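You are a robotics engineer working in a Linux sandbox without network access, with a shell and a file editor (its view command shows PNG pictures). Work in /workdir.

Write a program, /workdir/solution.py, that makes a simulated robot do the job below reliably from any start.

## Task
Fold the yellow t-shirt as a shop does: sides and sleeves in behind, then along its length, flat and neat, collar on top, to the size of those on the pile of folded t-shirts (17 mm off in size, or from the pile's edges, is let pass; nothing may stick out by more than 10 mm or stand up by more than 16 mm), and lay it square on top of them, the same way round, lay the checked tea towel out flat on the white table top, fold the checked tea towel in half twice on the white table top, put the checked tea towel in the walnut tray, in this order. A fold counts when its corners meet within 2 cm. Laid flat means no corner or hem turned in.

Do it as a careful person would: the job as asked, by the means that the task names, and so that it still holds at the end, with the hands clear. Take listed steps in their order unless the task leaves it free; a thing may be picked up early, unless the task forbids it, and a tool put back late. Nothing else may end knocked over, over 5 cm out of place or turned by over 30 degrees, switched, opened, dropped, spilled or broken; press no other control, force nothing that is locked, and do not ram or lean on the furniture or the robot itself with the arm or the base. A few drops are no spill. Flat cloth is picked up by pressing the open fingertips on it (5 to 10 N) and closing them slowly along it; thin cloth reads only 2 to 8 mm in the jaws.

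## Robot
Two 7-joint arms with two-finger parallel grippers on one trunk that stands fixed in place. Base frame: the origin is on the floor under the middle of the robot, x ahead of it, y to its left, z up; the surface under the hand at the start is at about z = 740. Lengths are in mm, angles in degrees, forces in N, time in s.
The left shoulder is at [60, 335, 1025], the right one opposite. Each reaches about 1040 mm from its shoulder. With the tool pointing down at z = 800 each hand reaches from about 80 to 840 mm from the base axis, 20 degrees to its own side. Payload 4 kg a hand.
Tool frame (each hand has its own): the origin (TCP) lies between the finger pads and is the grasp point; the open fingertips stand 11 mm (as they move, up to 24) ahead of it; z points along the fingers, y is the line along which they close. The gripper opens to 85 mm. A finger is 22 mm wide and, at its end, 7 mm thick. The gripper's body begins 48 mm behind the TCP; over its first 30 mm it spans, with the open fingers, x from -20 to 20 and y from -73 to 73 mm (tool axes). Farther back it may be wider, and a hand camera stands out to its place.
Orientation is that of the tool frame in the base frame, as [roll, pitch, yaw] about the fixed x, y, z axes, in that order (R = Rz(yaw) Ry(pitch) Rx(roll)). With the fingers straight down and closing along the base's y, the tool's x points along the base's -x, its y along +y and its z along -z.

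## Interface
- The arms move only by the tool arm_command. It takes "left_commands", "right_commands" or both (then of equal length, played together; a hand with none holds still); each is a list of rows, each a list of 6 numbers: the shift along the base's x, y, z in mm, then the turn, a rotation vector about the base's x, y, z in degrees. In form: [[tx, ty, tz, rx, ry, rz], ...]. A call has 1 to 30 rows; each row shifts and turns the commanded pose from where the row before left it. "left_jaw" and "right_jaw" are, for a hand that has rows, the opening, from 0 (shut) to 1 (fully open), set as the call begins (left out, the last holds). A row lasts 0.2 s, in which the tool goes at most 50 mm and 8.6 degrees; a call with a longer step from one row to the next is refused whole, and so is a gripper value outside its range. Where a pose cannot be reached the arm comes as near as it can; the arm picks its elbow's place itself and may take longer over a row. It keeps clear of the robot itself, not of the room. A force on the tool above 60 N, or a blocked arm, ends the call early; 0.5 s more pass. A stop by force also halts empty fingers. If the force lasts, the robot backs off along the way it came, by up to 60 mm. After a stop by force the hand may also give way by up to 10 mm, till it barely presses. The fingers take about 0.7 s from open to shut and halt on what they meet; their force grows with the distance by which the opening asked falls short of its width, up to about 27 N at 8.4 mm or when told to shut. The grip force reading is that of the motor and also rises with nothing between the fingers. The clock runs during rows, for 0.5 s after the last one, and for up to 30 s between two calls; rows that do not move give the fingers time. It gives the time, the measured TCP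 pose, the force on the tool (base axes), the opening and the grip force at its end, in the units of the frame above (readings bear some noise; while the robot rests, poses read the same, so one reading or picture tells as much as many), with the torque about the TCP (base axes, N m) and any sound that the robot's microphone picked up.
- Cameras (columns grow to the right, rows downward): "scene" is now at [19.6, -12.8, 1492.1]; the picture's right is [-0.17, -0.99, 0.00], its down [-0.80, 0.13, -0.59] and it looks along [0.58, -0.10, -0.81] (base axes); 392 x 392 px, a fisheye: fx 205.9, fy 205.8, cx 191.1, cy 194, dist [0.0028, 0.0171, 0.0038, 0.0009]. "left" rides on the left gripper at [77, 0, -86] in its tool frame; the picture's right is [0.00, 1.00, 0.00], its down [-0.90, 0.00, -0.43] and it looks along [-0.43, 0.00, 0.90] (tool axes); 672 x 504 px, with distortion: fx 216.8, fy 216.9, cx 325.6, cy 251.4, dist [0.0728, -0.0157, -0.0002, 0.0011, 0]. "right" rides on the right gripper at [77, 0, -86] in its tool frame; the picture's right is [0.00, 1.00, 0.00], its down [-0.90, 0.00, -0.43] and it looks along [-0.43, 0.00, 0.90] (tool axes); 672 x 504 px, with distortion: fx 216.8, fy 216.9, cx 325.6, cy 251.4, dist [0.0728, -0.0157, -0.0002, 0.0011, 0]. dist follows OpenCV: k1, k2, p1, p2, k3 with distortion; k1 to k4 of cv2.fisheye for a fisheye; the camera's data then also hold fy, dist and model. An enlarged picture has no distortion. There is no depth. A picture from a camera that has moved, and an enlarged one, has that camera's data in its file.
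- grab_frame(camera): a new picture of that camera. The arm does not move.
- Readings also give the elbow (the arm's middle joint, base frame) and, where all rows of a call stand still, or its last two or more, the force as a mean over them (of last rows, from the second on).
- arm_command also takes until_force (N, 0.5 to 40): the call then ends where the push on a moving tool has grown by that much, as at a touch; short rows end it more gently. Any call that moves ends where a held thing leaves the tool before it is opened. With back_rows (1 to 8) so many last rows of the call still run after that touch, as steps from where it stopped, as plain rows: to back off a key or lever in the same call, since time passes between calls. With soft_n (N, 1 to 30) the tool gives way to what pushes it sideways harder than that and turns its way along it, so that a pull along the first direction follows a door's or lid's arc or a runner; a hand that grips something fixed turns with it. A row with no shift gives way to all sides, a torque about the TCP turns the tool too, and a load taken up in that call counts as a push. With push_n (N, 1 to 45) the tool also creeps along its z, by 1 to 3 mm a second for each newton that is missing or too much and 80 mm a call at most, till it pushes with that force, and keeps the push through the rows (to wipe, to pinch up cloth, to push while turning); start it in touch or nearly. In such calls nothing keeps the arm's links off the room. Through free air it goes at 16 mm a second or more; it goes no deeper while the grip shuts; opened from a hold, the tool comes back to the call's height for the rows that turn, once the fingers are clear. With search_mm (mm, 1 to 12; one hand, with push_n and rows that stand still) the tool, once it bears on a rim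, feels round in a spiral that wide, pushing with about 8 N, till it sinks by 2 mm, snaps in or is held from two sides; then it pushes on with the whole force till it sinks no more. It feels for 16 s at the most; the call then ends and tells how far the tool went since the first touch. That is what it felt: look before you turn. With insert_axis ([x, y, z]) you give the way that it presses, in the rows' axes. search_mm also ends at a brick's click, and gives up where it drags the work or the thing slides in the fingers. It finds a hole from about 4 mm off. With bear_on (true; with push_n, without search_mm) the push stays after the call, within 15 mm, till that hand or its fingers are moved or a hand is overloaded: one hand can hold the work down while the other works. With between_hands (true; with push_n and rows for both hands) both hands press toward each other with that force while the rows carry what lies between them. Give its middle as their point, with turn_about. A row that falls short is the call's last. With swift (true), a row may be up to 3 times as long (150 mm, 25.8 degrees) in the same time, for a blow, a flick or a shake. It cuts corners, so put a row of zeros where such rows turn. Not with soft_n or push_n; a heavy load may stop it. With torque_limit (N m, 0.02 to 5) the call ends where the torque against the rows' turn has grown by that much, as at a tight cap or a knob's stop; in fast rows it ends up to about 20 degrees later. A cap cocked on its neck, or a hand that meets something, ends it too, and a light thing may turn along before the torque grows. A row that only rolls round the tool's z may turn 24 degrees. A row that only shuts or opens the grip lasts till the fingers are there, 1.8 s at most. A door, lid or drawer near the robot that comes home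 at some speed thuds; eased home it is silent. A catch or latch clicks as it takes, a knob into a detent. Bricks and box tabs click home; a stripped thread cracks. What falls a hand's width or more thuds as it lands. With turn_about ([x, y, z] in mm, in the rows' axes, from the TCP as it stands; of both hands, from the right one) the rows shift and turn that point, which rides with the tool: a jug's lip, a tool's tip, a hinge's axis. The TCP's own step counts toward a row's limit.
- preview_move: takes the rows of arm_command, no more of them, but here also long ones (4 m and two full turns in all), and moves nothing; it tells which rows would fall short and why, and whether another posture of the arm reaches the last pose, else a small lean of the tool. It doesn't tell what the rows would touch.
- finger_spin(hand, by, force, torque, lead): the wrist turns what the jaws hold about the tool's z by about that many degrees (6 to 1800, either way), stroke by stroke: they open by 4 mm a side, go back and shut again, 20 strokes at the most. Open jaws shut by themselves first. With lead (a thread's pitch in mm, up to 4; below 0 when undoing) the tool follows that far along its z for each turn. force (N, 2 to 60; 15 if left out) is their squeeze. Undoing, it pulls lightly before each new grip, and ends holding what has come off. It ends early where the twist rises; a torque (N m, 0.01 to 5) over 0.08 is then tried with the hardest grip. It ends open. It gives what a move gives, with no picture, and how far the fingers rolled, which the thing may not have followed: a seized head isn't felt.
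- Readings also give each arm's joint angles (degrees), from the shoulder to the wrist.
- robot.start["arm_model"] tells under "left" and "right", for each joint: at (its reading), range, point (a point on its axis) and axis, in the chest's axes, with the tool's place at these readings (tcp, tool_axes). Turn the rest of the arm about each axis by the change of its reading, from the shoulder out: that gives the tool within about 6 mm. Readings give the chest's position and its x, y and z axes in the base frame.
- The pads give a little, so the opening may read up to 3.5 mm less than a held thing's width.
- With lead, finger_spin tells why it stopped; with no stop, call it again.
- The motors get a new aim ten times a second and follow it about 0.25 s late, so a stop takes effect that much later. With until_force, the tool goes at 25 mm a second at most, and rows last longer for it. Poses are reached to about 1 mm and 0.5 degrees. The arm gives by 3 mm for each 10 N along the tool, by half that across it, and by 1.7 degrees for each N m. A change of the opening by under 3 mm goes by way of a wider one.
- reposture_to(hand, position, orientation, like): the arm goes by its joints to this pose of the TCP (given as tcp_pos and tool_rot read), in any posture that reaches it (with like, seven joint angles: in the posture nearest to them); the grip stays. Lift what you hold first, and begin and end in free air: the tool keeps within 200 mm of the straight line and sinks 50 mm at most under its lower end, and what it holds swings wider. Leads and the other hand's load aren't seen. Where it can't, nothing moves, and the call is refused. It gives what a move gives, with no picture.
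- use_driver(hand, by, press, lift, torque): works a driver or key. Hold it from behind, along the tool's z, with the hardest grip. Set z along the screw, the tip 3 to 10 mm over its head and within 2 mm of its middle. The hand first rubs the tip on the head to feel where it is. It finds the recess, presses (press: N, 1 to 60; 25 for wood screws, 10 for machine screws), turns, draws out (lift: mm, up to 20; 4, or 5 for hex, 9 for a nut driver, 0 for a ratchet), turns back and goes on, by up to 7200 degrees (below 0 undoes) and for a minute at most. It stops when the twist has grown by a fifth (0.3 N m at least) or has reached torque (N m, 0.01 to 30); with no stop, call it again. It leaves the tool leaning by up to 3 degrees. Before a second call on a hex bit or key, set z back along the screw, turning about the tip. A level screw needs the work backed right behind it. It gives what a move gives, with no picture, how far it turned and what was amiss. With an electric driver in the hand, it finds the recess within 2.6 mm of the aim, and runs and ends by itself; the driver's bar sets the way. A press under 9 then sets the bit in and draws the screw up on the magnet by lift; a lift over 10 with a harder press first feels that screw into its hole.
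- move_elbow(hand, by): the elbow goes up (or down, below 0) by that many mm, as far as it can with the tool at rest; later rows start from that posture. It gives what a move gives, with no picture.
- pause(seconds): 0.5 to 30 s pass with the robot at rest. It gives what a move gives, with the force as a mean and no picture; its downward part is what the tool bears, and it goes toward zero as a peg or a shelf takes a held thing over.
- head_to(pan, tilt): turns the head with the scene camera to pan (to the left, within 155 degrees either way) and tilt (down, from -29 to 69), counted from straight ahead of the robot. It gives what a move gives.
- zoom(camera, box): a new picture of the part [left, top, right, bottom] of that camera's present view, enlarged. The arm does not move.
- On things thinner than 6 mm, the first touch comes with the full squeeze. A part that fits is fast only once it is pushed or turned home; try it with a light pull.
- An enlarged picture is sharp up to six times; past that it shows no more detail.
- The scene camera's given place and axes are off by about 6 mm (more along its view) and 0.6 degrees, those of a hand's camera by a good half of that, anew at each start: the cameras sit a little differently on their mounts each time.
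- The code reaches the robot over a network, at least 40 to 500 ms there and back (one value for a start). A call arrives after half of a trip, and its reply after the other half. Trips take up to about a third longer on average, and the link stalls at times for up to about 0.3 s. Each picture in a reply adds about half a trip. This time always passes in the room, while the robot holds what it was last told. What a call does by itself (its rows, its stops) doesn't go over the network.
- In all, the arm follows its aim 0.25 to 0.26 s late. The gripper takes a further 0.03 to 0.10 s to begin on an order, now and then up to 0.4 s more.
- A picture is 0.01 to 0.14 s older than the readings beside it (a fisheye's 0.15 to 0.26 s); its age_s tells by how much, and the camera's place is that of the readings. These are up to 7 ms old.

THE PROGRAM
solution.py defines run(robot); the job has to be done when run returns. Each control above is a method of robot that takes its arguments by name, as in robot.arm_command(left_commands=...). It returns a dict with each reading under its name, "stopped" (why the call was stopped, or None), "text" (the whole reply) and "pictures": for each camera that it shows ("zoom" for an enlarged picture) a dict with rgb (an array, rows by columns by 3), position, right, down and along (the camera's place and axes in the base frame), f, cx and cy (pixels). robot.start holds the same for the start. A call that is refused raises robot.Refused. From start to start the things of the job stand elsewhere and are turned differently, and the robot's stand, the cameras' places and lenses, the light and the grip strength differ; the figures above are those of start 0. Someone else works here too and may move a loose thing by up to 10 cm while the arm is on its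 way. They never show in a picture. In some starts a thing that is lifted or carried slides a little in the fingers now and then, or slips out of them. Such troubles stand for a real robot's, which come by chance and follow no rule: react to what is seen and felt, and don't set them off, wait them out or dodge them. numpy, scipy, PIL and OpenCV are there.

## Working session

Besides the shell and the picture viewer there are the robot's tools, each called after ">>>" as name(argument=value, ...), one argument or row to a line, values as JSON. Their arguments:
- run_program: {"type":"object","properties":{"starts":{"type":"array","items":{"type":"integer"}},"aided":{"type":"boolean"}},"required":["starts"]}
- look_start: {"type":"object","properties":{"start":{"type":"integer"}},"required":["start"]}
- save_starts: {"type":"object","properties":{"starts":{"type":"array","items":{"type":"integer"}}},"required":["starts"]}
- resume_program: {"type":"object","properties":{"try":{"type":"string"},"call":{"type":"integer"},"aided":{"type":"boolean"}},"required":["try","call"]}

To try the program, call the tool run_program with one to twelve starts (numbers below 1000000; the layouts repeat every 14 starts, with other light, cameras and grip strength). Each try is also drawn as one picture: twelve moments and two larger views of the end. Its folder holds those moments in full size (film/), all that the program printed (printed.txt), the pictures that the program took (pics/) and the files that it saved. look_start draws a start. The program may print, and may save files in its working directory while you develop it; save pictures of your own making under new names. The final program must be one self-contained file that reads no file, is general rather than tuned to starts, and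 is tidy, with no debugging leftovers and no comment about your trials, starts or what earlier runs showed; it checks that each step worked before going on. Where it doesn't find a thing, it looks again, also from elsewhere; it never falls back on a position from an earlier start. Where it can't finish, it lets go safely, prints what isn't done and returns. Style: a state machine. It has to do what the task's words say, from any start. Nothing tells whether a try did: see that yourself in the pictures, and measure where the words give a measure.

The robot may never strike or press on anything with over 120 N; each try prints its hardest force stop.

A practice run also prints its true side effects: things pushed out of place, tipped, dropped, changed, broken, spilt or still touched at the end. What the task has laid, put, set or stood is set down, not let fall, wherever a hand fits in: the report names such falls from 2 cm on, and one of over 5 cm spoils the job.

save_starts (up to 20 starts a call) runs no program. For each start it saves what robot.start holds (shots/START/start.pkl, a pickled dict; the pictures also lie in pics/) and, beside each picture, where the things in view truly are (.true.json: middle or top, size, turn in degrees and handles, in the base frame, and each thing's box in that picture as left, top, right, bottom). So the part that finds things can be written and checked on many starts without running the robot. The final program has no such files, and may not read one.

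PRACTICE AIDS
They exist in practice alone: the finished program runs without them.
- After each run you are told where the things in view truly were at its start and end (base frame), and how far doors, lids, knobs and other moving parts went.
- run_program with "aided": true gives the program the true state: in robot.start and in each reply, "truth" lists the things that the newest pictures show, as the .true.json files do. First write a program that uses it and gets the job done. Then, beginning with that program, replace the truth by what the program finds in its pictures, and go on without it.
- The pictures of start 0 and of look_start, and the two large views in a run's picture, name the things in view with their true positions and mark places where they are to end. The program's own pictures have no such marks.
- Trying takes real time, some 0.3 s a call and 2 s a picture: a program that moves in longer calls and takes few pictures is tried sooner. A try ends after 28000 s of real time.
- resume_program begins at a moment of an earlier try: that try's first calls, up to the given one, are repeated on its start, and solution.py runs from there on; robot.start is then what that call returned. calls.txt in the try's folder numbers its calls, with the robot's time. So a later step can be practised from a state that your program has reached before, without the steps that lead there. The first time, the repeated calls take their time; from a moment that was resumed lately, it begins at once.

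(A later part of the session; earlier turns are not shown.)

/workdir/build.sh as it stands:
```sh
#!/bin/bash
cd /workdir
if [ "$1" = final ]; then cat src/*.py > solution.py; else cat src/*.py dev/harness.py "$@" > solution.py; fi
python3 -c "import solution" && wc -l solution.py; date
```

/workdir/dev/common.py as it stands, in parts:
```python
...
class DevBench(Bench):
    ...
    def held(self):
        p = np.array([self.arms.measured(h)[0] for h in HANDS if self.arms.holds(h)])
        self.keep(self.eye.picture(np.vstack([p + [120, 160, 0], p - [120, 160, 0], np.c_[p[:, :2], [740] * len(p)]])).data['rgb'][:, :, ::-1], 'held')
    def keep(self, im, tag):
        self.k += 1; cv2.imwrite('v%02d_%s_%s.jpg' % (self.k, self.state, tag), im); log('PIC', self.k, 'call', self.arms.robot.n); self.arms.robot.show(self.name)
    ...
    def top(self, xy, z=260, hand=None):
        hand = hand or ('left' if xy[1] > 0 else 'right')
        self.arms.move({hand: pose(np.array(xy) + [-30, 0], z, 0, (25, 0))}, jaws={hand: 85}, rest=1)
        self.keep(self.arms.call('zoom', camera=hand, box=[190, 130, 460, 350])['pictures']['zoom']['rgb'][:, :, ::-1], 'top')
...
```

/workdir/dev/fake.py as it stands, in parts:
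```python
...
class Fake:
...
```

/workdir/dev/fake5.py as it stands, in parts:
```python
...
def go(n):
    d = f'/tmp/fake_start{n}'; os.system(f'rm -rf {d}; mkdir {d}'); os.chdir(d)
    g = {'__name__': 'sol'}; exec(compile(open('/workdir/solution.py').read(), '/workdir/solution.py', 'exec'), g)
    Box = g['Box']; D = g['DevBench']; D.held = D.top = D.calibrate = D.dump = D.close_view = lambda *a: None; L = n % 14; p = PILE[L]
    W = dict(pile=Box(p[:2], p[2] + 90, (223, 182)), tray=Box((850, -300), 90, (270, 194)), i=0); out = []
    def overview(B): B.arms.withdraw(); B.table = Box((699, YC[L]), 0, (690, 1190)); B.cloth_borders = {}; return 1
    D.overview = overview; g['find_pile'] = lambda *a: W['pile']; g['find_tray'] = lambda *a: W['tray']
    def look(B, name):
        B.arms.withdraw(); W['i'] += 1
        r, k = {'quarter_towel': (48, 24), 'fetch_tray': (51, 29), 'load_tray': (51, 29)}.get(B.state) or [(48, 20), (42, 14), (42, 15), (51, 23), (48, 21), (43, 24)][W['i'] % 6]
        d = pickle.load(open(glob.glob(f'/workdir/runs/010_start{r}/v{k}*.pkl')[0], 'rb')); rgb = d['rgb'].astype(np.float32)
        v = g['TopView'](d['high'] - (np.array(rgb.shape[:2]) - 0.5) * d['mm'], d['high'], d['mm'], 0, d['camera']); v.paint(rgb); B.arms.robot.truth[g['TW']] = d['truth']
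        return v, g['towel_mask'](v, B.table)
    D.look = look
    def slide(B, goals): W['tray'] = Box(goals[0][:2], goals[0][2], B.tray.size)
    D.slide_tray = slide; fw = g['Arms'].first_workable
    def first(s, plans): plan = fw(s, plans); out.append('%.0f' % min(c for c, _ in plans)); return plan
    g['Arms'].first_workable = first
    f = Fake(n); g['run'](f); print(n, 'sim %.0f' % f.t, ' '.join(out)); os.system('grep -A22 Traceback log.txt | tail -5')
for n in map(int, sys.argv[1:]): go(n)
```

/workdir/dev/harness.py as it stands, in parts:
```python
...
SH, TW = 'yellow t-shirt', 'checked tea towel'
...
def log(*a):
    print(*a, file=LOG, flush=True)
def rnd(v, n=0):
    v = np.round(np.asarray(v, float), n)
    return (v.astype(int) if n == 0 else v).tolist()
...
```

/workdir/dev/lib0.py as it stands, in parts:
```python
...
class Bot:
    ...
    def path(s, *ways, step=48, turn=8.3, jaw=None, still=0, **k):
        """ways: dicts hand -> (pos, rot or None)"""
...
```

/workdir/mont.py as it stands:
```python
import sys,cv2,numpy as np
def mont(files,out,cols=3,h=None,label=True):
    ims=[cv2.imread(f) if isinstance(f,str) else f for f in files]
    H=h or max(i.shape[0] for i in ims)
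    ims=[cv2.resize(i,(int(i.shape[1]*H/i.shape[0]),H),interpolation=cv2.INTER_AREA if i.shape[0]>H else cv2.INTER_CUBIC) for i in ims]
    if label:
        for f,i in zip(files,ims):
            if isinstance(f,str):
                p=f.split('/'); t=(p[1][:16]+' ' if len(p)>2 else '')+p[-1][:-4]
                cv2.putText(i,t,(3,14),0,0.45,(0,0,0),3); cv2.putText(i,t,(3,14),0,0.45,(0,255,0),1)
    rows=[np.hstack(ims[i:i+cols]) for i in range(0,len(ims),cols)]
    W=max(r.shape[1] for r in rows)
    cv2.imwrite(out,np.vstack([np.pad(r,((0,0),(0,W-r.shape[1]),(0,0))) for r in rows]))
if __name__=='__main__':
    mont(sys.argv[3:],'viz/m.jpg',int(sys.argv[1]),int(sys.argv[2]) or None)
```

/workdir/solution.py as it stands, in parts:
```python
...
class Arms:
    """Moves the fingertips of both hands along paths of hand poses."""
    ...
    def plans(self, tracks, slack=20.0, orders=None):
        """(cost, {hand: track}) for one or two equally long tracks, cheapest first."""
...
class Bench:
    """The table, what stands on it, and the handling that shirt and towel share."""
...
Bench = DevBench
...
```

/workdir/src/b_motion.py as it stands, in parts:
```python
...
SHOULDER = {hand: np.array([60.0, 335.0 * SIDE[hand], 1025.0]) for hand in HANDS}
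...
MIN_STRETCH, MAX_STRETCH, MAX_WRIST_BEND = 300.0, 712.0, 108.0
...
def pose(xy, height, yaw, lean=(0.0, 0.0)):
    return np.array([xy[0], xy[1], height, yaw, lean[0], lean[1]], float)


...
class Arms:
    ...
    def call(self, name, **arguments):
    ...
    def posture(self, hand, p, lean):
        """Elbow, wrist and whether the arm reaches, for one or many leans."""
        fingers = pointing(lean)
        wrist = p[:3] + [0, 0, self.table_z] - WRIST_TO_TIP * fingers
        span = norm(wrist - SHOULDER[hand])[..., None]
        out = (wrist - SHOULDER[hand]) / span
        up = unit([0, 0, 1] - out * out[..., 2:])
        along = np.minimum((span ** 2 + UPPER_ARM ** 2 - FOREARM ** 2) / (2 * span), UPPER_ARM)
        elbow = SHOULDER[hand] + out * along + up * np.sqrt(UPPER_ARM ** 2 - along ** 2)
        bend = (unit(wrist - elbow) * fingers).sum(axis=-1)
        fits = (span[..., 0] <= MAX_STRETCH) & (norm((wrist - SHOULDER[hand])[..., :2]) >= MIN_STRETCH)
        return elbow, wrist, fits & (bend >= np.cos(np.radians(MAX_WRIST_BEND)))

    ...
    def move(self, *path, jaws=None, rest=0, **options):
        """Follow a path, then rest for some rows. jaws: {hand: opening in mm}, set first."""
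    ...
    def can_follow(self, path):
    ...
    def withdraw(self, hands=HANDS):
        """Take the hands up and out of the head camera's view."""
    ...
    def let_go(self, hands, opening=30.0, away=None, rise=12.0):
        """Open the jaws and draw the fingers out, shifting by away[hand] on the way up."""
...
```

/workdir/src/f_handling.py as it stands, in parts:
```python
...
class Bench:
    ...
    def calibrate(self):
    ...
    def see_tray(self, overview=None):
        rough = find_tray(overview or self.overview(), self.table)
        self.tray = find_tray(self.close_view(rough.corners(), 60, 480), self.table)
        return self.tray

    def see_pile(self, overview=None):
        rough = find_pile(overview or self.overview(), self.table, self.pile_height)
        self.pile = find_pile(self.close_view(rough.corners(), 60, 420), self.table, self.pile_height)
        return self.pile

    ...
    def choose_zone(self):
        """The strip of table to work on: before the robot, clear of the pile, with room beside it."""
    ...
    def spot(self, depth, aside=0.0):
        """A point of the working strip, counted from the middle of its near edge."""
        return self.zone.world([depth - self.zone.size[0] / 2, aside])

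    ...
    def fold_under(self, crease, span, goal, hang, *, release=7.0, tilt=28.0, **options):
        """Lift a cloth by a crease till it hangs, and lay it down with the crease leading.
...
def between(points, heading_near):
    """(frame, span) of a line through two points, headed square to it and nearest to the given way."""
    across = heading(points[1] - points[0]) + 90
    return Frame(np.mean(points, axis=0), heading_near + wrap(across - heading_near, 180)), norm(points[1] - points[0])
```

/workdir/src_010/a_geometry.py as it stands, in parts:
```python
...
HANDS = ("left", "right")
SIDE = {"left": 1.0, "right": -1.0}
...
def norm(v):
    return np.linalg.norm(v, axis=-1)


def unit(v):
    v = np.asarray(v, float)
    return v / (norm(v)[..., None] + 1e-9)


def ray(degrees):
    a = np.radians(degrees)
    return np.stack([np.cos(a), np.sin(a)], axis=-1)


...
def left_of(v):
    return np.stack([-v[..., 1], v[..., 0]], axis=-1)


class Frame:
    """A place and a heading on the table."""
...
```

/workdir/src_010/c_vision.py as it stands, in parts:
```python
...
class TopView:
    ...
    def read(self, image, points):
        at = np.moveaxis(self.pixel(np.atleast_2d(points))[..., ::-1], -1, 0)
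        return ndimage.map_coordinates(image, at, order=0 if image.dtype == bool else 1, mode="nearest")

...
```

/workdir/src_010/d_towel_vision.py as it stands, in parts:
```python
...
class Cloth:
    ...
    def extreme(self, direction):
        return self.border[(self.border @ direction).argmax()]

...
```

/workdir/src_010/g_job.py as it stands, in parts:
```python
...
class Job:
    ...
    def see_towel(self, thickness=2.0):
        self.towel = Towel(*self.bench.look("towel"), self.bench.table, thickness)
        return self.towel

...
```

```bash
cd /workdir; cp -r src src_011; python3 - <<'E'
import re
p='src/b_motion.py'; s=open(p).read()
s=s.replace('''        fits = (span[..., 0] <= MAX_STRETCH) & (norm((wrist - SHOULDER[hand])[..., :2]) >= MIN_STRETCH)
''','''        sideways = abs((left_of(unit(out[..., :2])) * fingers[..., :2]).sum(axis=-1))
        fits = (span[..., 0] <= MAX_STRETCH) & (norm((span * out)[..., :2]) >= MIN_STRETCH - 70 * sideways)
''')
open(p,'w').write(s)
E
cat > dev/e9.py <<'E'
class J(DevJob):
    def quick(self):
        b = self.bench; b.state = 'q'; self.arms.withdraw(); b.calibrate(); v = b.overview(); b.pile_height = 42
        self.tray_home = b.see_tray(v); self.pile_home = b.see_pile(v); b.choose_zone(); log('ZONE', b.zone.origin, b.table.origin, b.tray.origin)
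    def see(self, tag, th=2):
        self.bench.state = tag; t = self.see_towel(th); T = self.arms.robot.truth[TW]; c = np.array(T['own_corners'])
        log('RES', tag, 'pic', self.bench.k, 'call', self.arms.robot.n, 'open', T['lies_open'], 'top', T['top_z'] - 740, 'own', rnd(c - [0, 0, 740]), 'vis', rnd(t.corners), rnd(t.box.size))
        return t
    def snap(self, *cams):
        for c in cams: self.bench.keep(self.arms.call('zoom', camera=c, box=[190, 170, 460, 400])['pictures']['zoom']['rgb'][:, :, ::-1], c)
    def fold1(self, over=32):
        b = self.bench; c = self.towel.corners; self.edge = b.spot(0)[0] + 2
        crease, span = between(np.array([c[:2].mean(axis=0), c[2:].mean(axis=0)]), -90)
        b.fold_under(crease, span - 32, Frame((self.edge - over + span / 2, 45), -90), 218, release=6, tilt=28, opening=28, stretch=2)
    def fold2(self, inset=20, tilt=45):
        A = self.arms; t = self.towel; ends = {}
        for h in HANDS:
            near, far = t.extreme(ray(135 * SIDE[h])), t.extreme(ray(45 * SIDE[h])); g = self.edge - 19 - near[0]
            ends[h] = np.array([near + [g, -SIDE[h] * inset], far + [-g - 3, -SIDE[h] * inset]])
        log('ENDS', ends)
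        def at(s, z, th, **k):
            return {**{h: pose(e[0] + s * (e[1] - e[0]), z, SIDE[h] * (180 - th), (0, -SIDE[h] * (tilt + 30 * np.sin(np.radians(th))))) for h, e in ends.items()}, **k}
        arc = [at(*w, step=25) for w in [(0.02, 22, 15), (0.2, 80, 55), (0.5, 120, 90), (0.8, 82, 125), (0.95, 33, 160), (1, 5, 180)]]
        log('CAN', A.can_follow([at(0, 110, 0), at(0, -6, 0)] + arc))
        A.move(at(0, 110, 0), at(0, 40, 0), jaws=dict.fromkeys(HANDS, 75)); self.snap(*HANDS)
        A.move(at(0, -8, 0, step=5), until_force=6); self.snap(*HANDS)
        A.move(jaws=dict.fromkeys(HANDS, 0), rest=2); self.snap(*HANDS); self.bench.held()
        A.move(*arc[:3]); self.bench.held()
        A.move(*arc[3:]); self.snap(*HANDS)
        A.let_go(HANDS, 14, {h: np.array([0, 35 * SIDE[h]]) for h in HANDS}, rise=12)
def exp(robot):
    j = J(robot); j.quick(); j.see('flat'); j.fold1(); j.see('f1', 4); j.fold2(); j.see('f2', 8); j.bench.top(j.towel.centre, 170)
E
./build.sh dev/common.py dev/e9.py; sed -i 's/f = Fake(n); g/g["J"].snap = lambda *a: None; f = Fake(n); g/' dev/fake5.py; python3 dev/fake5.py 67; grep -n "^11[0-2]" runs/011_start67/calls.txt | cut -c1-150; grep -n "^11[0-2] " runs/011_start67/log.txt | cut -c1-100
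```

```text
1897 solution.py
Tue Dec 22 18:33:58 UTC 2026
    return self.first_workable(self.plans(tracks, slack))
           ~~~~~~~~~~~~~~~~~~~^^^^^^^^^^^^^^^^^^^^^^^^^^^
  File "/workdir/dev/fake5.py", line 20, in first
    def first(s, plans): plan = fw(s, plans); out.append('%.0f' % min(c for c, _ in plans)); return plan
                                ~~^^^^^^^^^^
sol.OutOfReach: no way to reach that
67 sim 5 
110:110 185.9 s zoom
111:111 186.1 s zoom
112:112 186.5 s preview_move
238:110 zoom real 0.8 (402)
239:111 zoom real 0.7 (403)
243:112 preview_move real 0.8 (404) every row is in reach
```

```bash
cd /workdir; cat dev/fake.py; cat > /tmp/p1.py <<'E'
import sys; sys.path[:0]=['/workdir','/workdir/dev']
import os; os.chdir('/tmp')
from solution import *; from fake import Fake
A=Arms(Fake(0)); B=Bench.__new__(Bench); B.arms=A
class Got(Exception): pass
def ch(tracks, slack):
    p=A.plans(tracks, slack)
    raise Got((round(p[0][0]), {h:rnd(t[0]) for h,t in p[0][1].items()}) if p else None)
A.choose=ch
for x in (520,590,660):
  for y in (-20,60,200):
    for a in (-105,-90,-75):
        try: B.fold_under(Frame((x,y),a),262,Frame((469,45),-90),218,release=6,stretch=2)
        except Got as g: print(x,y,a,g)
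E
python3 /tmp/p1.py
```

```text
import pickle, json, numpy as np, sys, os
from scipy.spatial.transform import Rotation as R
class Fake:
    class Refused(Exception): pass
    def __init__(s, n):
        s.start = pickle.load(open(f'/workdir/shots/{n%14}/start.pkl','rb')); s.r = dict(s.start); s.t = 0
        s.start['truth'] = sum([json.load(open(f'/workdir/shots/{n%14}/pics/000_{c}.true.json'))['things'] for c in ('scene','left','right')], [])
    def _o(s): return dict(s.r, pictures={}, time_s=s.t)
    def arm_command(s, **k):
        for h in ('left','right'):
            rows = k.get(h+'_commands', []); assert len(rows) <= 30
            for r in rows:
                m = 3 if k.get('swift') else 1
                assert np.linalg.norm(r[:3]) <= 50*m and np.linalg.norm(r[3:]) <= 8.6*m, r
                s.r[h+'_tcp_pos'] = list(np.add(s.r[h+'_tcp_pos'], r[:3]))
                s.r[h+'_tool_rot'] = list((R.from_rotvec(r[3:],degrees=True)*R.from_euler('xyz',s.r[h+'_tool_rot'],degrees=True)).as_euler('xyz',degrees=True))
            if h+'_jaw' in k: s.r[h+'_gripper_width'] = max(3, 85*k[h+'_jaw']); s.r[h+'_finger_force'] = 27*(k[h+'_jaw']==0)
        s.t += 0.7 + 0.2*max(len(k.get(h+'_commands', [])) for h in ('left','right'))
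        return s._o()
    def reposture_to(s, hand, position, orientation, like):
        s.r[hand+'_tcp_pos'] = position; s.r[hand+'_tool_rot'] = orientation; s.r[hand+'_joint angles'] = like; return s._o()
    def head_to(s, **k): return s._o()
    def pause(s, **k): return s._o()
    def preview_move(s, **k): return dict(text='ok', stopped=None, pictures={})
    def grab_frame(s, camera): return dict(text='ok', stopped=None, pictures={camera: s.start['pictures'][camera]})
    def zoom(s, camera, box): return dict(text='ok', stopped=None, pictures={'zoom': s.start['pictures'][camera]})
if __name__ == '__main__':
    for n in map(int, sys.argv[1:]):
        d = f'/tmp/fake_start{n}'; os.system(f'rm -rf {d}; mkdir {d}'); os.chdir(d)
        g = {'__name__': 'sol'}; exec(compile(open('/workdir/solution.py').read(), '/workdir/solution.py', 'exec'), g); f = Fake(n); g['run'](f); print(n, 'sim', f.t)
520 -20 -105 (5, {'right': [647, -54, 2, -15, 0, 0], 'left': [393, 14, 2, -15, 0, 0]})
520 -20 -90 (15, {'right': [651, -20, 2, 0, 0, 0], 'left': [389, -20, 2, 0, 0, 0]})
520 -20 -75 (50, {'right': [647, 14, 2, 15, 0, 0], 'left': [393, -54, 2, 5, 15, 1]})
520 60 -105 (5, {'right': [647, 26, 2, -15, 0, 0], 'left': [393, 94, 2, -15, 0, 0]})
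520 60 -90 (13, {'right': [651, 60, 2, 0, 1, 0], 'left': [389, 60, 2, 0, 0, 0]})
520 60 -75 (44, {'right': [647, 94, 2, 15, 4, 1], 'left': [393, 26, 2, 10, 15, 3]})
520 200 -105 (30, {'right': [647, 166, 2, -5, 16, -1], 'left': [393, 234, 2, -15, 0, 0]})
520 200 -90 (50, {'right': [651, 200, 2, 5, 20, 2], 'left': [389, 200, 2, 0, 11, 0]})
520 200 -75 (64, {'right': [647, 234, 2, 25, 18, 8], 'left': [393, 166, 2, 10, 15, 3]})
590 -20 -105 (6, {'right': [717, -54, 2, -15, 1, 0], 'left': [463, 14, 2, -15, 0, 0]})
590 -20 -90 (38, {'right': [721, -20, 2, 0, 5, 0], 'left': [459, -20, 2, 0, 15, 0]})
590 -20 -75 (63, {'left': [717, 14, 2, 15, 5, 1], 'right': [463, -54, 2, 20, 28, 10]})
590 60 -105 (20, {'right': [717, 26, 2, -10, 9, -2], 'left': [463, 94, 2, -15, 0, 0]})
590 60 -90 (46, {'right': [721, 60, 2, 0, 13, 0], 'left': [459, 60, 2, 0, 15, 0]})
590 60 -75 (58, {'left': [717, 94, 2, 15, 0, 0], 'right': [463, 26, 2, 15, 29, 8]})
590 200 -105 (78, {'right': [717, 166, 2, -5, 30, -3], 'left': [463, 234, 2, -15, 14, -4]})
590 200 -90 (78, {'right': [721, 200, 2, 10, 30, 5], 'left': [459, 200, 2, 0, 15, 0]})
590 200 -75 (94, {'right': [717, 234, 2, 25, 27, 13], 'left': [463, 166, 2, 15, 29, 8]})
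660 -20 -105 (41, {'right': [787, -54, 2, -5, 14, -1], 'left': [533, 14, 2, -15, 0, 0]})
660 -20 -90 (66, {'right': [791, -20, 2, 10, 16, 3], 'left': [529, -20, 2, -10, 15, -3]})
660 -20 -75 (78, {'left': [787, 14, 2, 15, 19, 5], 'right': [533, -54, 2, 20, 28, 10]})
660 60 -105 (57, {'right': [787, 26, 2, -10, 23, -4], 'left': [533, 94, 2, -15, 14, -4]})
660 60 -90 (72, {'right': [791, 60, 2, 10, 23, 4], 'left': [529, 60, 2, -10, 15, -3]})
660 60 -75 (71, {'left': [787, 94, 2, 15, 12, 3], 'right': [533, 26, 2, 20, 28, 10]})
660 200 -105 None
660 200 -90 None
660 200 -75 None
```

>>> resume_program(
  try="011_start67",
  call=111,
  aided=true,
)

```text
start 67: the program ran to its end; ended at 278 s after 66 calls; force stops 0; side effects: none; picture: runs/012_start67/film.png
truly, at the start (base frame, mm): yellow t-shirt middle [773.0, 509.0, 773.0], its own corners (two of the hem, then the upper outer ends) [[725.0, 428.0, 742.0], [695.0, 602.0, 745.0], [765.0, 577.0, 741.0], [777.0, 488.0, 741.0]], the middle of its top edge [787.0, 575.0, 742.0], 18% lying open; checked tea towel middle [486.0, 433.0, 760.0], its own corners [[441.0, 463.0, 741.0], [382.0, 403.0, 765.0], [561.0, 391.0, 741.0], [590.0, 528.0, 741.0]], 23% lying open; white table top top [699.0, 110.0, 740.0], turned 90.0 degrees; linen tray top [739.0, -219.0, 746.0], turned 90.0 degrees; folded blue t-shirt middle [475.0, -215.0, 771.0], turned 2.0 degrees; folded green t-shirt middle [481.0, -204.0, 750.0], turned 0.0 degrees
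truly, at the end (base frame, mm): yellow t-shirt middle [773.0, 509.0, 773.0], its own corners (two of the hem, then the upper outer ends) [[725.0, 428.0, 742.0], [695.0, 602.0, 745.0], [765.0, 577.0, 741.0], [777.0, 488.0, 741.0]], the middle of its top edge [787.0, 575.0, 742.0], 18% lying open; checked tea towel middle [498.0, 396.0, 753.0], its own corners [[622.0, 440.0, 742.0], [500.0, 481.0, 755.0], [500.0, 530.0, 746.0], [616.0, 427.0, 750.0]], 25% lying open; white table top top [699.0, 110.0, 740.0], turned 90.0 degrees; linen tray top [739.0, -219.0, 746.0], turned 90.0 degrees; folded blue t-shirt middle [475.0, -215.0, 771.0], turned 2.0 degrees; folded green t-shirt middle [481.0, -204.0, 750.0], turned 0.0 degrees; nylon collar middle [424.0, 785.0, 745.0], turned -90.0 degrees; long brass spacer middle [569.0, 808.0, 773.0], turned -90.0 degrees
```

```bash
cd /workdir; d=runs/012_start67; grep -vE "zoom real|^PIC|   T " $d/log.txt | sed -n '/ZONE/,$p' | cut -c1-250 | head -90; python3 mont.py 4 380 $d/v*.jpg
```

```text
ZONE [695. 170.] [695. 109.] [ 736.78804546 -218.935934  ]
RES flat pic 1 call 19 open 0.99 top 7.0 own [[389, 39, 6], [364, 334, 5], [801, 356, 6], [820, 62, 5]] vis [[796, 350], [366, 332], [391, 40], [817, 64]] [431, 286]
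20 preview_move real 1.2 (31) every row is in reach
21 arm_command real 3.3 (34) sim 204.2 rows 14 {'right_jaw': 0.33, 'left_jaw': 0.33} 
      l [582.5, 324.1, 898.2] F[0.1, 0.0, -0.7] w27.8 g0 q[-9, 38, -17, 83, 12, 61, 75]
      r [601.8, 66.9, 900.7] F[0.2, -0.1, -0.1] w28.0 g0 q[44, 59, 26, 39, -22, 85, -113]
22 arm_command real 1.6 (36) sim 205.8 rows 4  
      l [581.8, 323.5, 770.8] F[-0.9, 0.6, -0.4] w27.8 g0 q[-8, 48, -14, 90, 16, 44, 72]
      r [603.1, 68.0, 772.2] F[-0.2, 0.0, 1.3] w28.0 g0 q[44, 66, 24, 48, -24, 69, -111]
23 arm_command real 1.9 (38) sim 207.0 rows 3 {'push_n': 7.0} 
      l [582.5, 323.2, 765.1] F[-0.4, 0.2, 2.8] w27.8 g0 q[-7, 49, -14, 90, 16, 43, 72]
      r [603.2, 68.4, 765.4] F[0.1, 0.1, 1.2] w28.0 g0 q[44, 66, 24, 48, -24, 68, -111]
24 arm_command real 2.8 (41) sim 208.3 rows 3 {'push_n': 7.0} 
      l [582.4, 323.2, 765.1] F[-1.4, 0.4, 6.8] w27.8 g0 q[-7, 49, -14, 90, 16, 43, 72]
      r [603.4, 68.4, 765.3] F[-0.5, -0.5, 5.9] w28.0 g0 q[44, 66, 24, 49, -24, 68, -110]
25 arm_command real 16.9 (58) sim 213.9 rows 1 {'right_jaw': 0.0, 'left_jaw': 0.0, 'push_n': 7.0} 
      l [583.6, 323.0, 765.9] F[0.9, -2.1, 6.1] w3.0 g7 q[-8, 49, -14, 90, 16, 43, 72]
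      r [603.8, 69.5, 765.5] F[-1.2, -0.9, 7.3] w1.1 g6 q[44, 66, 24, 49, -24, 68, -111]
26 arm_command real 5.1 (63) sim 215.6 rows 1 {'right_jaw': 0.04, 'left_jaw': 0.04} 
      l [583.7, 323.1, 766.2] F[0.3, 0.2, 1.8] w3.5 g1 q[-8, 49, -14, 90, 16, 43, 72]
      r [603.9, 69.6, 765.7] F[0.3, -0.0, 1.9] w2.4 g0 q[44, 66, 24, 49, -24, 68, -111]
27 arm_command real 5.1 (68) sim 217.4 rows 1 {'right_jaw': 0.0, 'left_jaw': 0.0} 
      l [583.7, 323.1, 766.3] F[0.2, -0.1, 0.6] w2.2 g30 q[-8, 49, -14, 90, 16, 43, 72]
      r [604.0, 70.0, 765.7] F[-0.1, 0.2, 1.4] w0.9 g30 q[44, 67, 24, 47, -24, 69, -111]
28 arm_command real 3.1 (71) sim 218.4 rows 2 {'right_jaw': 0.42} 
      r [602.1, 67.2, 774.5] F[-0.2, 0.4, -1.0] w35.5 g0 q[44, 66, 24, 47, -23, 71, -111]
29 arm_command real 2.7 (74) sim 219.5 rows 2  
      r [602.9, 68.2, 764.6] F[-0.8, 0.3, 4.9] w35.5 g1 q[44, 67, 24, 47, -24, 70, -111]
30 arm_command real 3.5 (77) sim 220.7 rows 3 {'push_n': 7.0} 
      r [602.8, 68.3, 764.5] F[-0.2, 0.3, 6.5] w35.5 g0 q[44, 67, 24, 48, -24, 69, -111]
31 arm_command real 18.4 (95) sim 226.4 rows 1 {'right_jaw': 0.0, 'push_n': 7.0} 
      r [603.7, 68.2, 765.8] F[0.9, -0.4, 7.3] w3.8 g10 q[44, 67, 24, 47, -23, 70, -111]
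32 arm_command real 6.3 (102) sim 228.6 rows 1 {'right_jaw': 0.04} 
      r [603.1, 68.5, 767.2] F[-0.2, 0.2, 1.0] w3.5 g3 q[44, 67, 24, 47, -23, 70, -111]
33 arm_command real 2.6 (104) sim 229.6 rows 1 {'right_jaw': 0.0} 
      r [603.1, 68.7, 767.1] F[-0.4, 0.2, 1.9] w2.5 g30 q[44, 67, 24, 47, -23, 70, -111]
34 arm_command real 20.8 (125) sim 235.2 rows 21  
      l [337.5, 291.5, 1005.6] F[0.2, -0.4, -0.2] w2.2 g30 q[-2, 2, -10, 112, 1, 69, -8]
      r [586.9, 283.6, 1003.9] F[-0.3, 0.2, -0.2] w2.0 g30 q[52, 55, 12, 34, -11, 63, -46]
36 arm_command real 14.3 (141) sim 238.8 rows 14  
      l [336.3, 31.0, 769.3] F[0.4, -0.8, 0.4] w2.2 g29 q[53, 52, -9, 90, 23, 65, -74]
      r [593.3, 33.6, 765.2] F[1.0, 0.0, 0.9] w2.0 g30 q[17, 57, -10, 77, -29, 39, 0]
37 arm_command real 3.2 (145) sim 239.8 rows 2 {'left_jaw': 0.35, 'right_jaw': 0.35} 
      l [335.0, 31.7, 776.6] F[0.1, 0.6, -0.4] w30.5 g0 q[53, 51, -9, 91, 22, 66, -74]
      r [593.3, 33.5, 772.0] F[0.5, 0.9, 0.1] w30.2 g0 q[17, 56, -10, 77, -29, 40, -1]
38 arm_command real 4.0 (149) sim 241.4 rows 4  
      l [333.6, 12.1, 878.9] F[-0.1, 0.9, -0.1] w30.5 g0 q[53, 43, -11, 84, 20, 80, -71]
      r [592.8, 13.1, 874.2] F[-0.9, -0.6, -0.2] w30.2 g0 q[16, 46, -8, 76, -26, 50, -6]
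39 arm_command real 2.5 (151) sim 244.9 rows 14  
      l [378.2, 521.7, 1023.2] F[0.0, -0.3, 0.8] w30.5 g0 q[-18, 10, 15, 100, -3, 70, 35]
      r [377.5, -523.3, 1020.0] F[0.0, -0.4, -0.6] w30.2 g0 q[-22, 10, 11, 100, -2, 69, 34]
RES f1 pic 3 call 41 open 0.48 top 19.0 own [[605, 255, 1], [338, 242, -34], [320, 245, -16], [610, 240, 9]] vis [[600, 248], [317, 233], [323, 30], [609, 47]] [287, 212]
ENDS {'left': array([[333.        , 212.96201985],
       [581.11795053, 228.155252  ]]), 'right': array([[333.        ,  49.89081745],
       [595.89556214,  66.55156913]])}
42 preview_move real 0.5 (154) every row is in reach
CAN True
43 arm_command real 4.1 (158) sim 251.3 rows 25 {'left_jaw': 0.88, 'right_jaw': 0.88} 
      l [332.0, 230.3, 801.3] F[-1.0, -0.3, -0.2] w75.2 g0 q[-8, 44, 22, 136, -69, 60, -85]
      r [332.7, 31.1, 796.4] F[-0.8, 0.0, -0.7] w75.5 g0 q[26, 44, -2, 133, -114, 43, -94]
46 arm_command real 4.9 (166) sim 254.3 rows 10 {'until_force': 6} 
      l [334.4, 229.4, 753.0] F[0.1, -0.5, 0.1] w75.2 g0 q[-9, 53, 19, 135, -77, 58, -76]
      r [333.0, 32.2, 748.0] F[-0.2, 0.8, 0.3] w75.5 g0 q[27, 53, 0, 132, -121, 48, -85]
49 arm_command real 5.1 (174) sim 256.2 rows 2 {'left_jaw': 0.0, 'right_jaw': 0.0} 
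      l [334.7, 228.9, 752.7] F[-0.2, -0.4, 0.3] w11.4 g29 q[-9, 53, 19, 135, -77, 58, -76]
      r [332.1, 31.8, 747.7] F[-0.2, 0.4, 0.4] w2.4 g30 q[27, 53, 0, 132, -121, 48, -84]
53 arm_command real 16.8 (196) sim 260.2 rows 14  
      l [459.2, 241.7, 875.5] F[0.0, -0.4, 0.9] w11.5 g29 q[-29, 57, -2, 105, -58, 83, -17]
      r [464.5, 34.0, 871.3] F[-0.5, 0.5, -0.2] w2.4 g30 q[14, 56, 7, 113, -98, 79, -13]
55 arm_command real 24.4 (222) sim 263.9 rows 13  
      l [581.8, 242.8, 769.3] F[-1.9, -3.9, 6.9] w3.7 g30 q[-21, 60, -11, 86, -43, 57, 46]
      r [595.4, 52.2, 766.9] F[-1.9, 4.6, 5.7] w2.4 g30 q[28, 62, 21, 82, -84, 60, 42]
58 arm_command real 6.2 (233) sim 265.2 rows 2 {'left_jaw': 0.16, 'right_jaw': 0.16} 
      l [582.5, 245.6, 770.7] F[-0.5, -0.6, 1.6] w13.5 g0 q[-20, 59, -10, 86, -43, 56, 46]
      r [595.9, 48.4, 767.9] F[-0.3, 1.8, 3.2] w14.3 g0 q[28, 61, 22, 83, -83, 60, 41]
59 arm_command real 10.3 (243) sim 266.7 rows 4  
      l [583.9, 279.5, 861.0] F[-0.2, -0.5, -0.9] w13.7 g0 q[-22, 50, -8, 84, -40, 68, 40]
      r [595.2, 12.4, 857.7] F[-0.4, 0.3, -0.5] w14.3 g0 q[27, 52, 25, 85, -76, 66, 34]
60 arm_command real 17.0 (260) sim 270.9 rows 14  
      l [380.3, 520.8, 1023.3] F[-0.5, 0.0, 0.0] w13.7 g0 q[-24, 10, 9, 99, -2, 70, 33]
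      r [379.8, -520.2, 1016.6] F[-0.2, 0.2, 0.3] w14.3 g0 q[15, 14, 58, 102, -13, 70, 46]
61 reposture_to real 3.9 (264) sim 275.2 rows 0 {'hand': 'right'} 
      r [379.8, -520.4, 1023.9] F[-0.2, -0.5, 0.1] w14.3 g0 q[-32, 10, -2, 99, 0, 70, 30]
RES f2 pic 14 call 64 open 0.25 top 41.0 own [[622, 440, 2], [500, 481, 15], [500, 530, 6], [616, 427, 10]] vis [[483, 533], [426, 324], [505, 262], [610, 432]] [230, 160]
65 arm_command real 1.5 (268) sim 277.6 rows 5 {'left_jaw': 1.0} 
      l [473.2, 401.3, 937.2] F[0.1, -0.8, -0.1] w84.9 g0 q[-14, 10, 0, 125, -14, 23, 26]
```

View /workdir/viz/m.jpg

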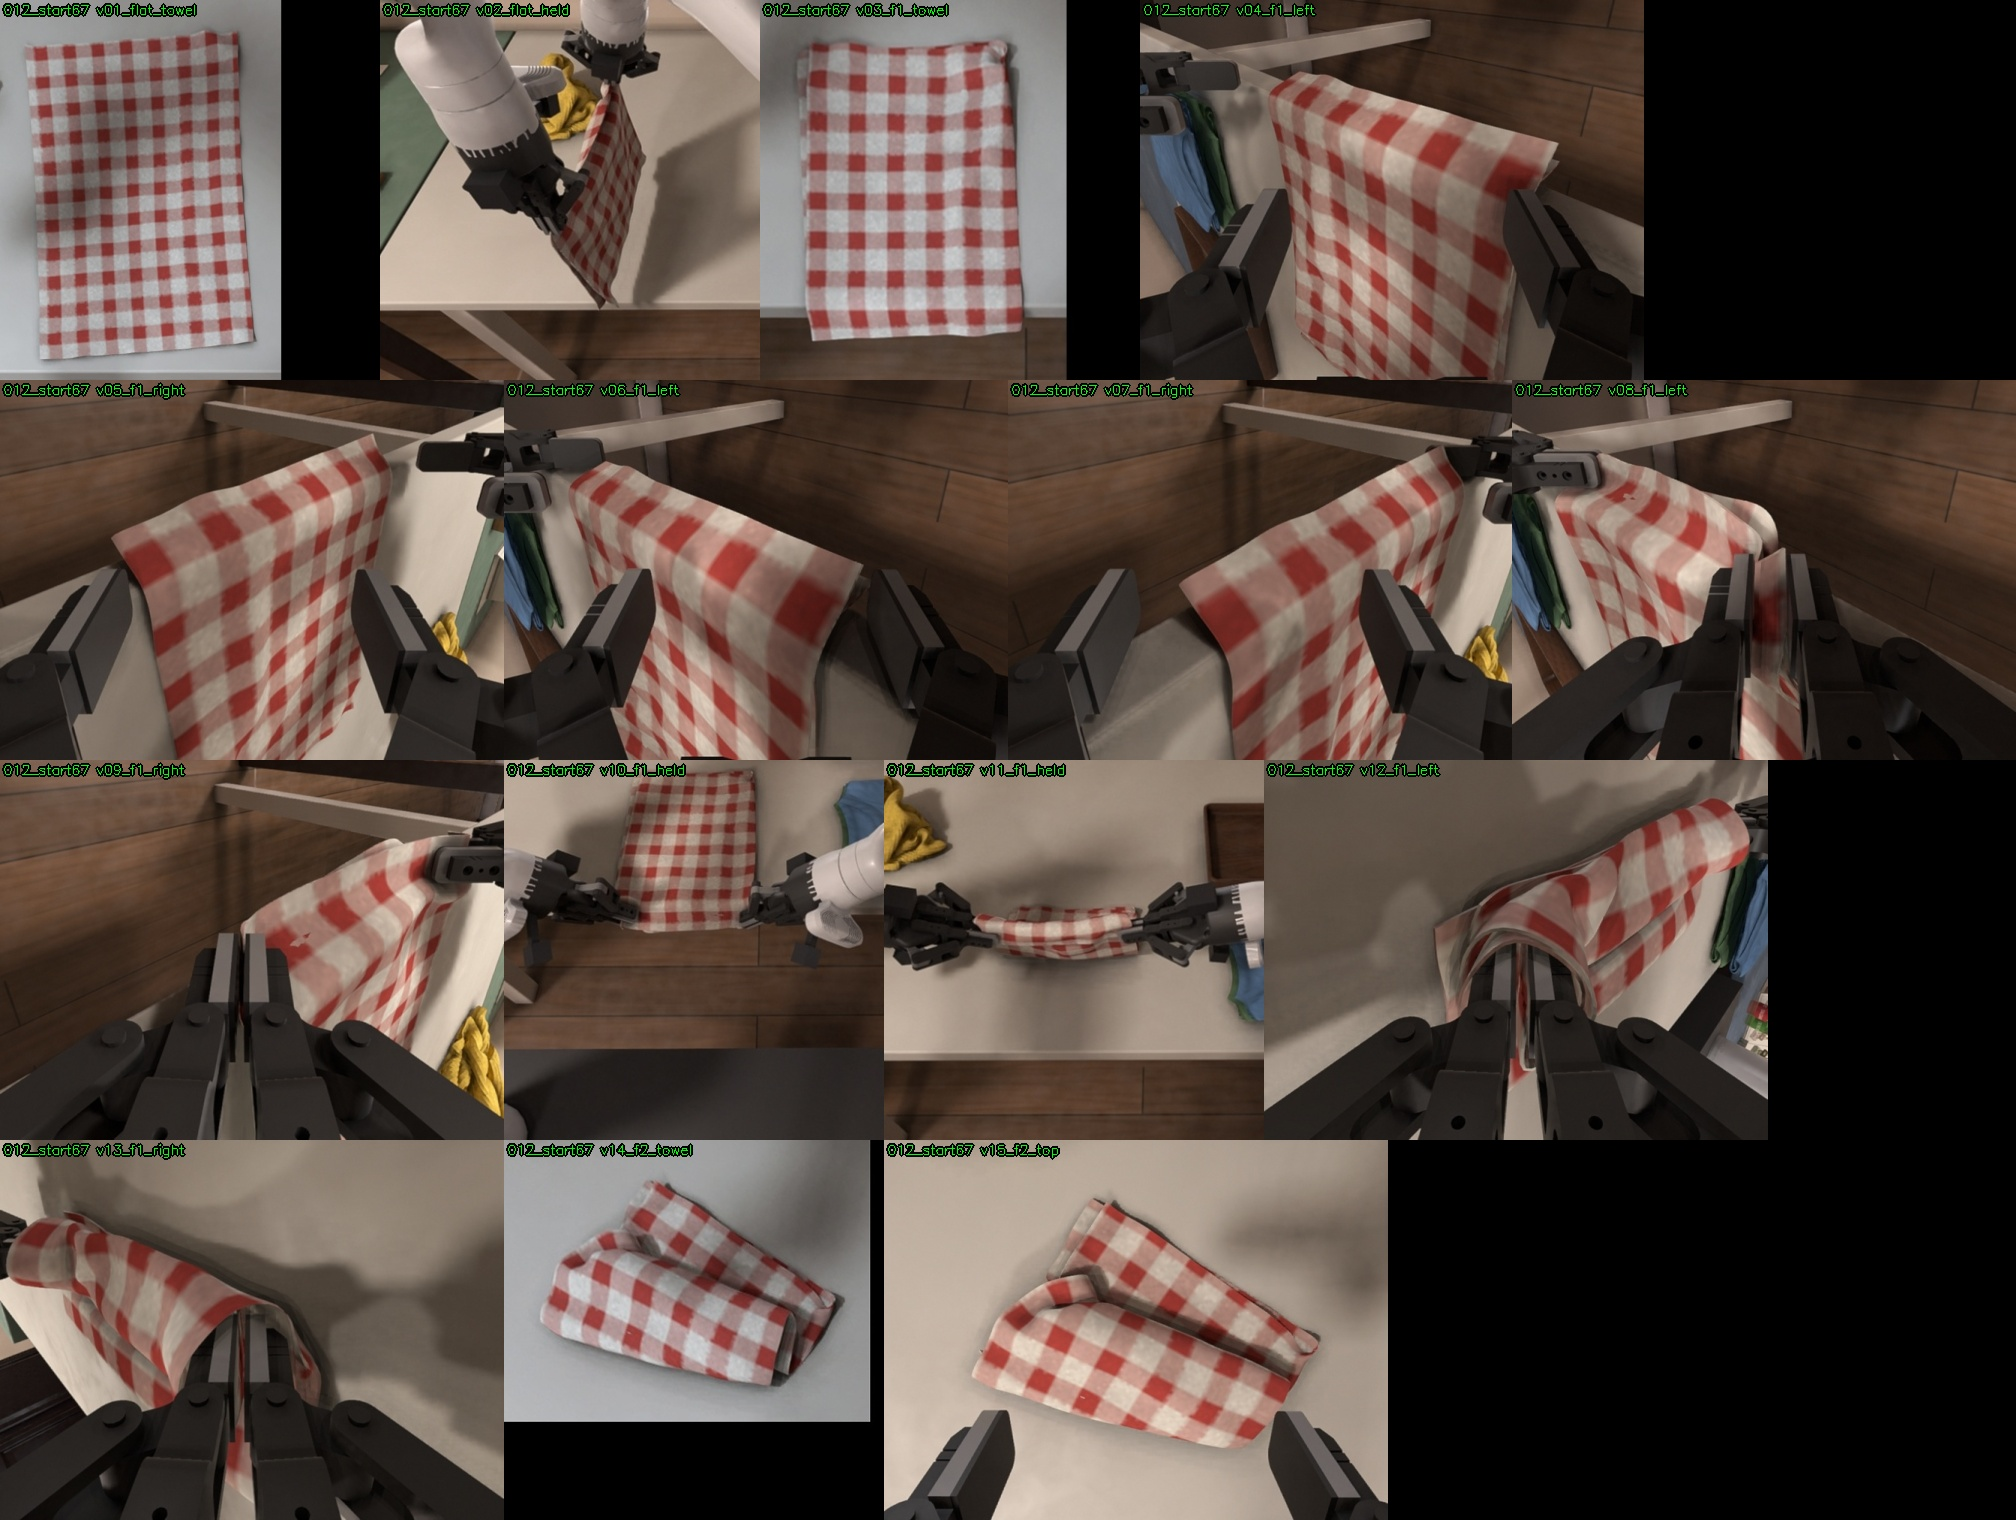

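```bash
cd /workdir; for d in 011_start67 011_start77 010_start42 010_start48; do for h in l r; do echo -n "$d $h: "; grep -E "^      $h \[3[78][0-9]\.[0-9], -?5[12][0-9]\.[0-9], 10[0-3]" runs/$d/log.txt | sed 's/.*'$h' \[//; s/\] F.*//; s/,//g' | awk '{y=$2<0?$2+520:$2-520; printf "(%d %d %d) ", $1-380, y, $3-1024}'; echo; done; done
```

```text
011_start67 l: (0 0 0) (0 1 1) (-1 0 -5) (1 0 2) (0 0 0) (-2 -1 0) (1 0 0) (0 0 0) (0 0 0) (0 0 0) (0 1 -1) (0 0 -2) (0 0 0) (-1 1 -1) (-5 1 -8) (0 0 -3) 
011_start67 r: (0 0 0) (-1 0 0) (1 -1 -1) (1 0 0) (3 1 1) (0 0 2) (0 0 -1) (1 0 0) (3 -3 -1) (1 0 2) (0 0 1) (1 -1 -2) (1 0 2) (-2 -1 -10) (-2 0 -8) (0 0 -8) (0 -2 -5) 
011_start77 l: (0 0 0) (0 1 1) (1 1 -8) (0 3 0) (-1 -2 -1) (0 1 0) (0 0 0) (0 -1 2) (-1 -1 0) (2 7 -1) (0 2 -1) (1 0 -2) (0 0 0) (-1 2 -8) (-1 6 -7) 
011_start77 r: (0 0 0) (-1 0 2) (1 -2 -5) (0 0 1) (0 -2 0) (1 -1 0) (-3 0 0) (1 0 -4) (1 0 1) (0 0 -1) (2 0 0) (4 0 0) (-3 -1 -9) (-2 -1 -11) (-2 -5 -13) (1 0 -9) 
010_start42 l: (0 0 0) (1 1 1) (0 -1 -8) (0 0 0) (-1 4 -3) (2 1 -1) (0 0 -6) (-1 0 -3) (1 3 -6) (0 0 -2) (3 3 0) (0 2 0) (4 1 -2) (-3 2 2) (2 -5 1) (2 0 0) (1 1 1) (-2 0 -5) (0 0 -1) (0 0 -1) (4 1 -2) (-1 0 2) (-1 0 -1) (1 2 -1) (1 0 0) (0 0 0) 
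010_start42 r: (0 0 0) (1 0 0) (2 0 2) (-3 -3 2) (-2 -4 2) (-2 -2 0) (0 -2 -8) (0 0 -9) (0 0 -7) (-3 -2 -5) (0 0 0) (1 -1 1) (1 0 2) (1 -1 -1) (0 0 -3) (-1 3 0) (0 0 0) (-1 0 -1) (0 -2 -1) (5 3 0) (0 0 1) (0 -1 -1) (0 1 0) (0 0 -1) (-2 0 0) (0 -4 0) (1 1 -1) (-3 -6 1) (3 -3 2) 
010_start48 l: (0 0 0) (-1 0 0) (-1 -1 -3) (0 0 -4) (-1 0 0) (0 0 -3) (0 0 0) (-1 1 -4) (0 2 -3) (0 2 -3) (0 1 0) (4 -4 13) (1 0 1) (0 0 1) (0 0 1) (0 0 0) (-2 2 0) (0 1 1) (0 0 -3) (0 0 -5) (-2 3 -3) (-1 0 -2) (1 0 4) (1 -1 -3) (-2 -3 -1) (2 2 0) (0 2 1) 
010_start48 r: (0 0 0) (0 4 0) (0 0 2) (0 0 1) (0 2 0) (2 -1 0) (-2 -4 -7) (-1 0 -5) (0 0 -6) (0 -2 -6) (0 0 0) (0 0 0) (0 0 0) (-1 -2 0) (0 0 0) (0 2 -2) (0 -2 -4) (1 0 -2) (0 -4 0) (2 -2 0) (-1 3 -5) (-1 -1 -5) (0 -2 -3) (1 -1 -5) (1 0 -2) (-4 1 3) (0 -2 1) (0 0 1) (-1 2 -1) (3 0 0) 
```

```bash
cd /workdir; ls runs/012_start67 | grep -v "^c[0-9]\|^v[0-9]"; sed -n 140,150p runs/012_start67/calls.txt | cut -c1-300; grep -vE "zoom real|^PIC|   T " runs/011_start77/log.txt | sed -n '/STATE halve_towel/,/STATE fetch_tray/p' | cut -c1-130 | sed 's/real [0-9.]* ([0-9]*)//; s/arm_command//'
```

```text
calls.txt
film
film.png
log.txt
pics
printed.txt
solution.py
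140 219.5 s arm_command
141 220.7 s arm_command
142 226.4 s arm_command
143 228.6 s arm_command
144 229.6 s arm_command
145 235.2 s arm_command
146 235.3 s zoom
147 238.8 s arm_command
148 239.8 s arm_command
149 241.4 s arm_command
150 244.9 s arm_command
STATE halve_towel call 190 sim 344.4 real 694
191 preview_move  every row is in reach
192   sim 351.3 rows 16 {'right_jaw': 0.33, 'left_jaw': 0.33} 
      l [463.3, 166.1, 899.3] F[0.7, -0.4, 0.9] w28.0 g0 q[18, 20, -10, 116, 18, 32, -37]
      r [718.1, 142.8, 898.8] F[-0.2, -0.7, 0.7] w28.0 g0 q[44, 65, 15, 31, 0, 63, -34]
193   sim 353.2 rows 4  
      l [460.8, 167.4, 768.3] F[1.1, -0.5, -0.7] w28.0 g0 q[29, 36, 4, 124, 27, 7, -48]
      r [716.9, 146.0, 772.6] F[-0.7, 0.3, 0.3] w28.0 g0 q[45, 74, 15, 32, 0, 55, -37]
194   sim 354.6 rows 3 {'push_n': 7} 
      l [462.6, 167.2, 766.9] F[-0.9, -0.0, 5.3] w28.0 g1 q[29, 37, 4, 123, 27, 6, -48]
      r [721.2, 147.0, 767.5] F[-0.1, 0.2, 1.3] w28.0 g0 q[44, 75, 15, 30, 0, 56, -37]
195   sim 356.1 rows 3 {'push_n': 7} 
      l [462.6, 167.2, 766.9] F[-1.2, -0.3, 6.3] w28.0 g0 q[29, 37, 4, 123, 27, 6, -48]
      r [722.0, 147.1, 767.5] F[-1.0, 0.2, 4.8] w28.0 g0 q[44, 75, 15, 32, 0, 54, -37]
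196   sim 361.9 rows 1 {'right_jaw': 0.0, 'left_jaw': 0.0, 'push_n': 7} 
      l [462.9, 167.7, 766.8] F[-0.2, 0.3, 5.7] w2.0 g15 q[29, 37, 4, 123, 27, 6, -48]
      r [724.1, 148.0, 767.6] F[-1.5, -1.0, 7.3] w2.4 g16 q[44, 75, 15, 30, 0, 55, -37]
197   sim 365.9 rows 12  
      l [426.2, 264.9, 1006.3] F[-0.0, 0.2, -0.3] w2.0 g14 q[-1, 3, -14, 113, 5, 50, -16]
      r [684.0, 253.3, 1002.0] F[-0.3, 0.2, -0.0] w2.4 g16 q[44, 58, 5, 32, -6, 54, -31]
199   sim 370.1 rows 14  
      l [427.3, 5.6, 769.0] F[0.4, -0.6, 0.1] w2.0 g15 q[57, 55, -2, 84, 33, 63, -79]
      r [694.1, 6.2, 765.8] F[0.3, 1.1, 4.9] w2.4 g17 q[12, 68, -13, 52, -19, 54, 5]
200   sim 372.1 rows 2 {'left_jaw': 0.35, 'right_jaw': 0.35} 
      l [427.2, 4.6, 775.6] F[0.1, 0.1, 0.4] w30.1 g0 q[57, 54, -2, 84, 33, 64, -79]
      r [693.6, 3.4, 769.2] F[0.7, -0.2, 2.5] w30.8 g0 q[12, 67, -13, 52, -19, 55, 4]
201   sim 373.7 rows 4  
      l [426.5, -15.7, 875.4] F[-0.6, -0.8, -0.5] w30.1 g0 q[57, 47, -5, 77, 31, 77, -73]
      r [689.4, -15.2, 871.2] F[-0.9, 0.0, -0.1] w30.7 g0 q[10, 59, -12, 51, -18, 64, 1]
STATE quarter_towel call 201 sim 373.7 real 765
202   sim 378.2 rows 14  
      l [380.1, 519.2, 1024.3] F[0.5, -0.1, 0.1] w30.1 g0 q[-17, 10, 16, 100, -3, 71, 34]
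      r [376.7, -521.6, 1014.7] F[-0.3, 0.7, 0.4] w30.7 g0 q[-28, 11, 4, 100, -1, 69, 33]
NOTE folded? [-5, 9] [5, 12] [[-5, 4], [-18, -7]] [3, -4, 7, 21]
205 preview_move  every row is in reach
206   sim 383.9 rows 12 {'left_jaw': 0.47, 'right_jaw': 0.47} 
      l [555.5, 221.8, 892.4] F[0.5, 0.1, -0.4] w39.9 g0 q[20, 35, 20, 89, -23, 59, -79]
      r [549.3, 13.4, 891.1] F[-0.4, 0.2, 0.1] w40.3 g0 q[20, 46, -24, 71, 12, 62, 47]
207   sim 385.5 rows 4  
      l [556.9, 223.5, 765.4] F[0.7, 0.5, 2.2] w39.9 g0 q[16, 47, 15, 95, -29, 43, -72]
      r [553.5, 15.9, 764.7] F[-0.4, 0.0, 6.1] w40.8 g1 q[21, 56, -21, 76, 15, 47, 46]
208   sim 386.9 rows 3 {'push_n': 18} 
      l [557.6, 223.1, 764.8] F[-2.2, 1.8, 13.3] w41.3 g3 q[17, 47, 15, 95, -29, 43, -72]
      r [554.4, 16.7, 764.5] F[-2.5, -2.8, 14.3] w41.2 g3 q[21, 56, -21, 75, 15, 47, 46]
209   sim 389.3 rows 1 {'left_jaw': 0.0, 'right_jaw': 0.0, 'push_n': 18} 
      l [558.3, 221.2, 766.4] F[-1.4, -0.5, 17.4] w2.4 g37 q[17, 47, 15, 95, -29, 42, -73]
      r [555.1, 19.2, 766.4] F[-3.1, -0.8, 18.6] w3.9 g36 q[21, 56, -21, 76, 15, 46, 47]
210   sim 392.2 rows 10  
      l [402.9, 219.4, 929.9] F[-0.4, -1.9, -0.2] w2.4 g37 q[28, 15, 22, 115, -18, 52, -86]
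      r [402.1, 8.2, 922.4] F[-0.6, 1.8, -0.3] w3.9 g37 q[22, 30, -27, 95, 9, 53, 39]
212   sim 395.7 rows 11  
      l [590.9, 216.8, 765.3] F[-3.7, -0.2, 8.4] w2.4 g37 q[11, 71, 17, 44, -24, 96, -87]
      r [589.5, 7.9, 766.2] F[-5.2, -0.7, 10.4] w3.7 g37 q[17, 78, -27, 29, 6, 92, 62]
213   sim 397.5 rows 2 {'left_jaw': 0.35, 'right_jaw': 0.35} 
      l [593.4, 216.6, 769.3] F[0.2, -1.2, 2.2] w30.3 g0 q[11, 71, 17, 44, -24, 96, -88]
      r [590.2, 7.7, 766.1] F[-0.2, 0.2, 1.2] w30.3 g0 q[17, 77, -27, 31, 6, 90, 61]
214   sim 400.1 rows 4  
      l [610.8, 216.3, 871.2] F[-0.5, 0.3, 0.3] w30.3 g0 q[10, 67, 16, 33, -24, 109, -91]
      r [606.0, 9.8, 864.7] F[-0.5, -0.3, -0.2] w30.0 g0 q[16, 68, -28, 31, 4, 93, 60]
STATE fetch_tray call 214 sim 400.1 real 830
```

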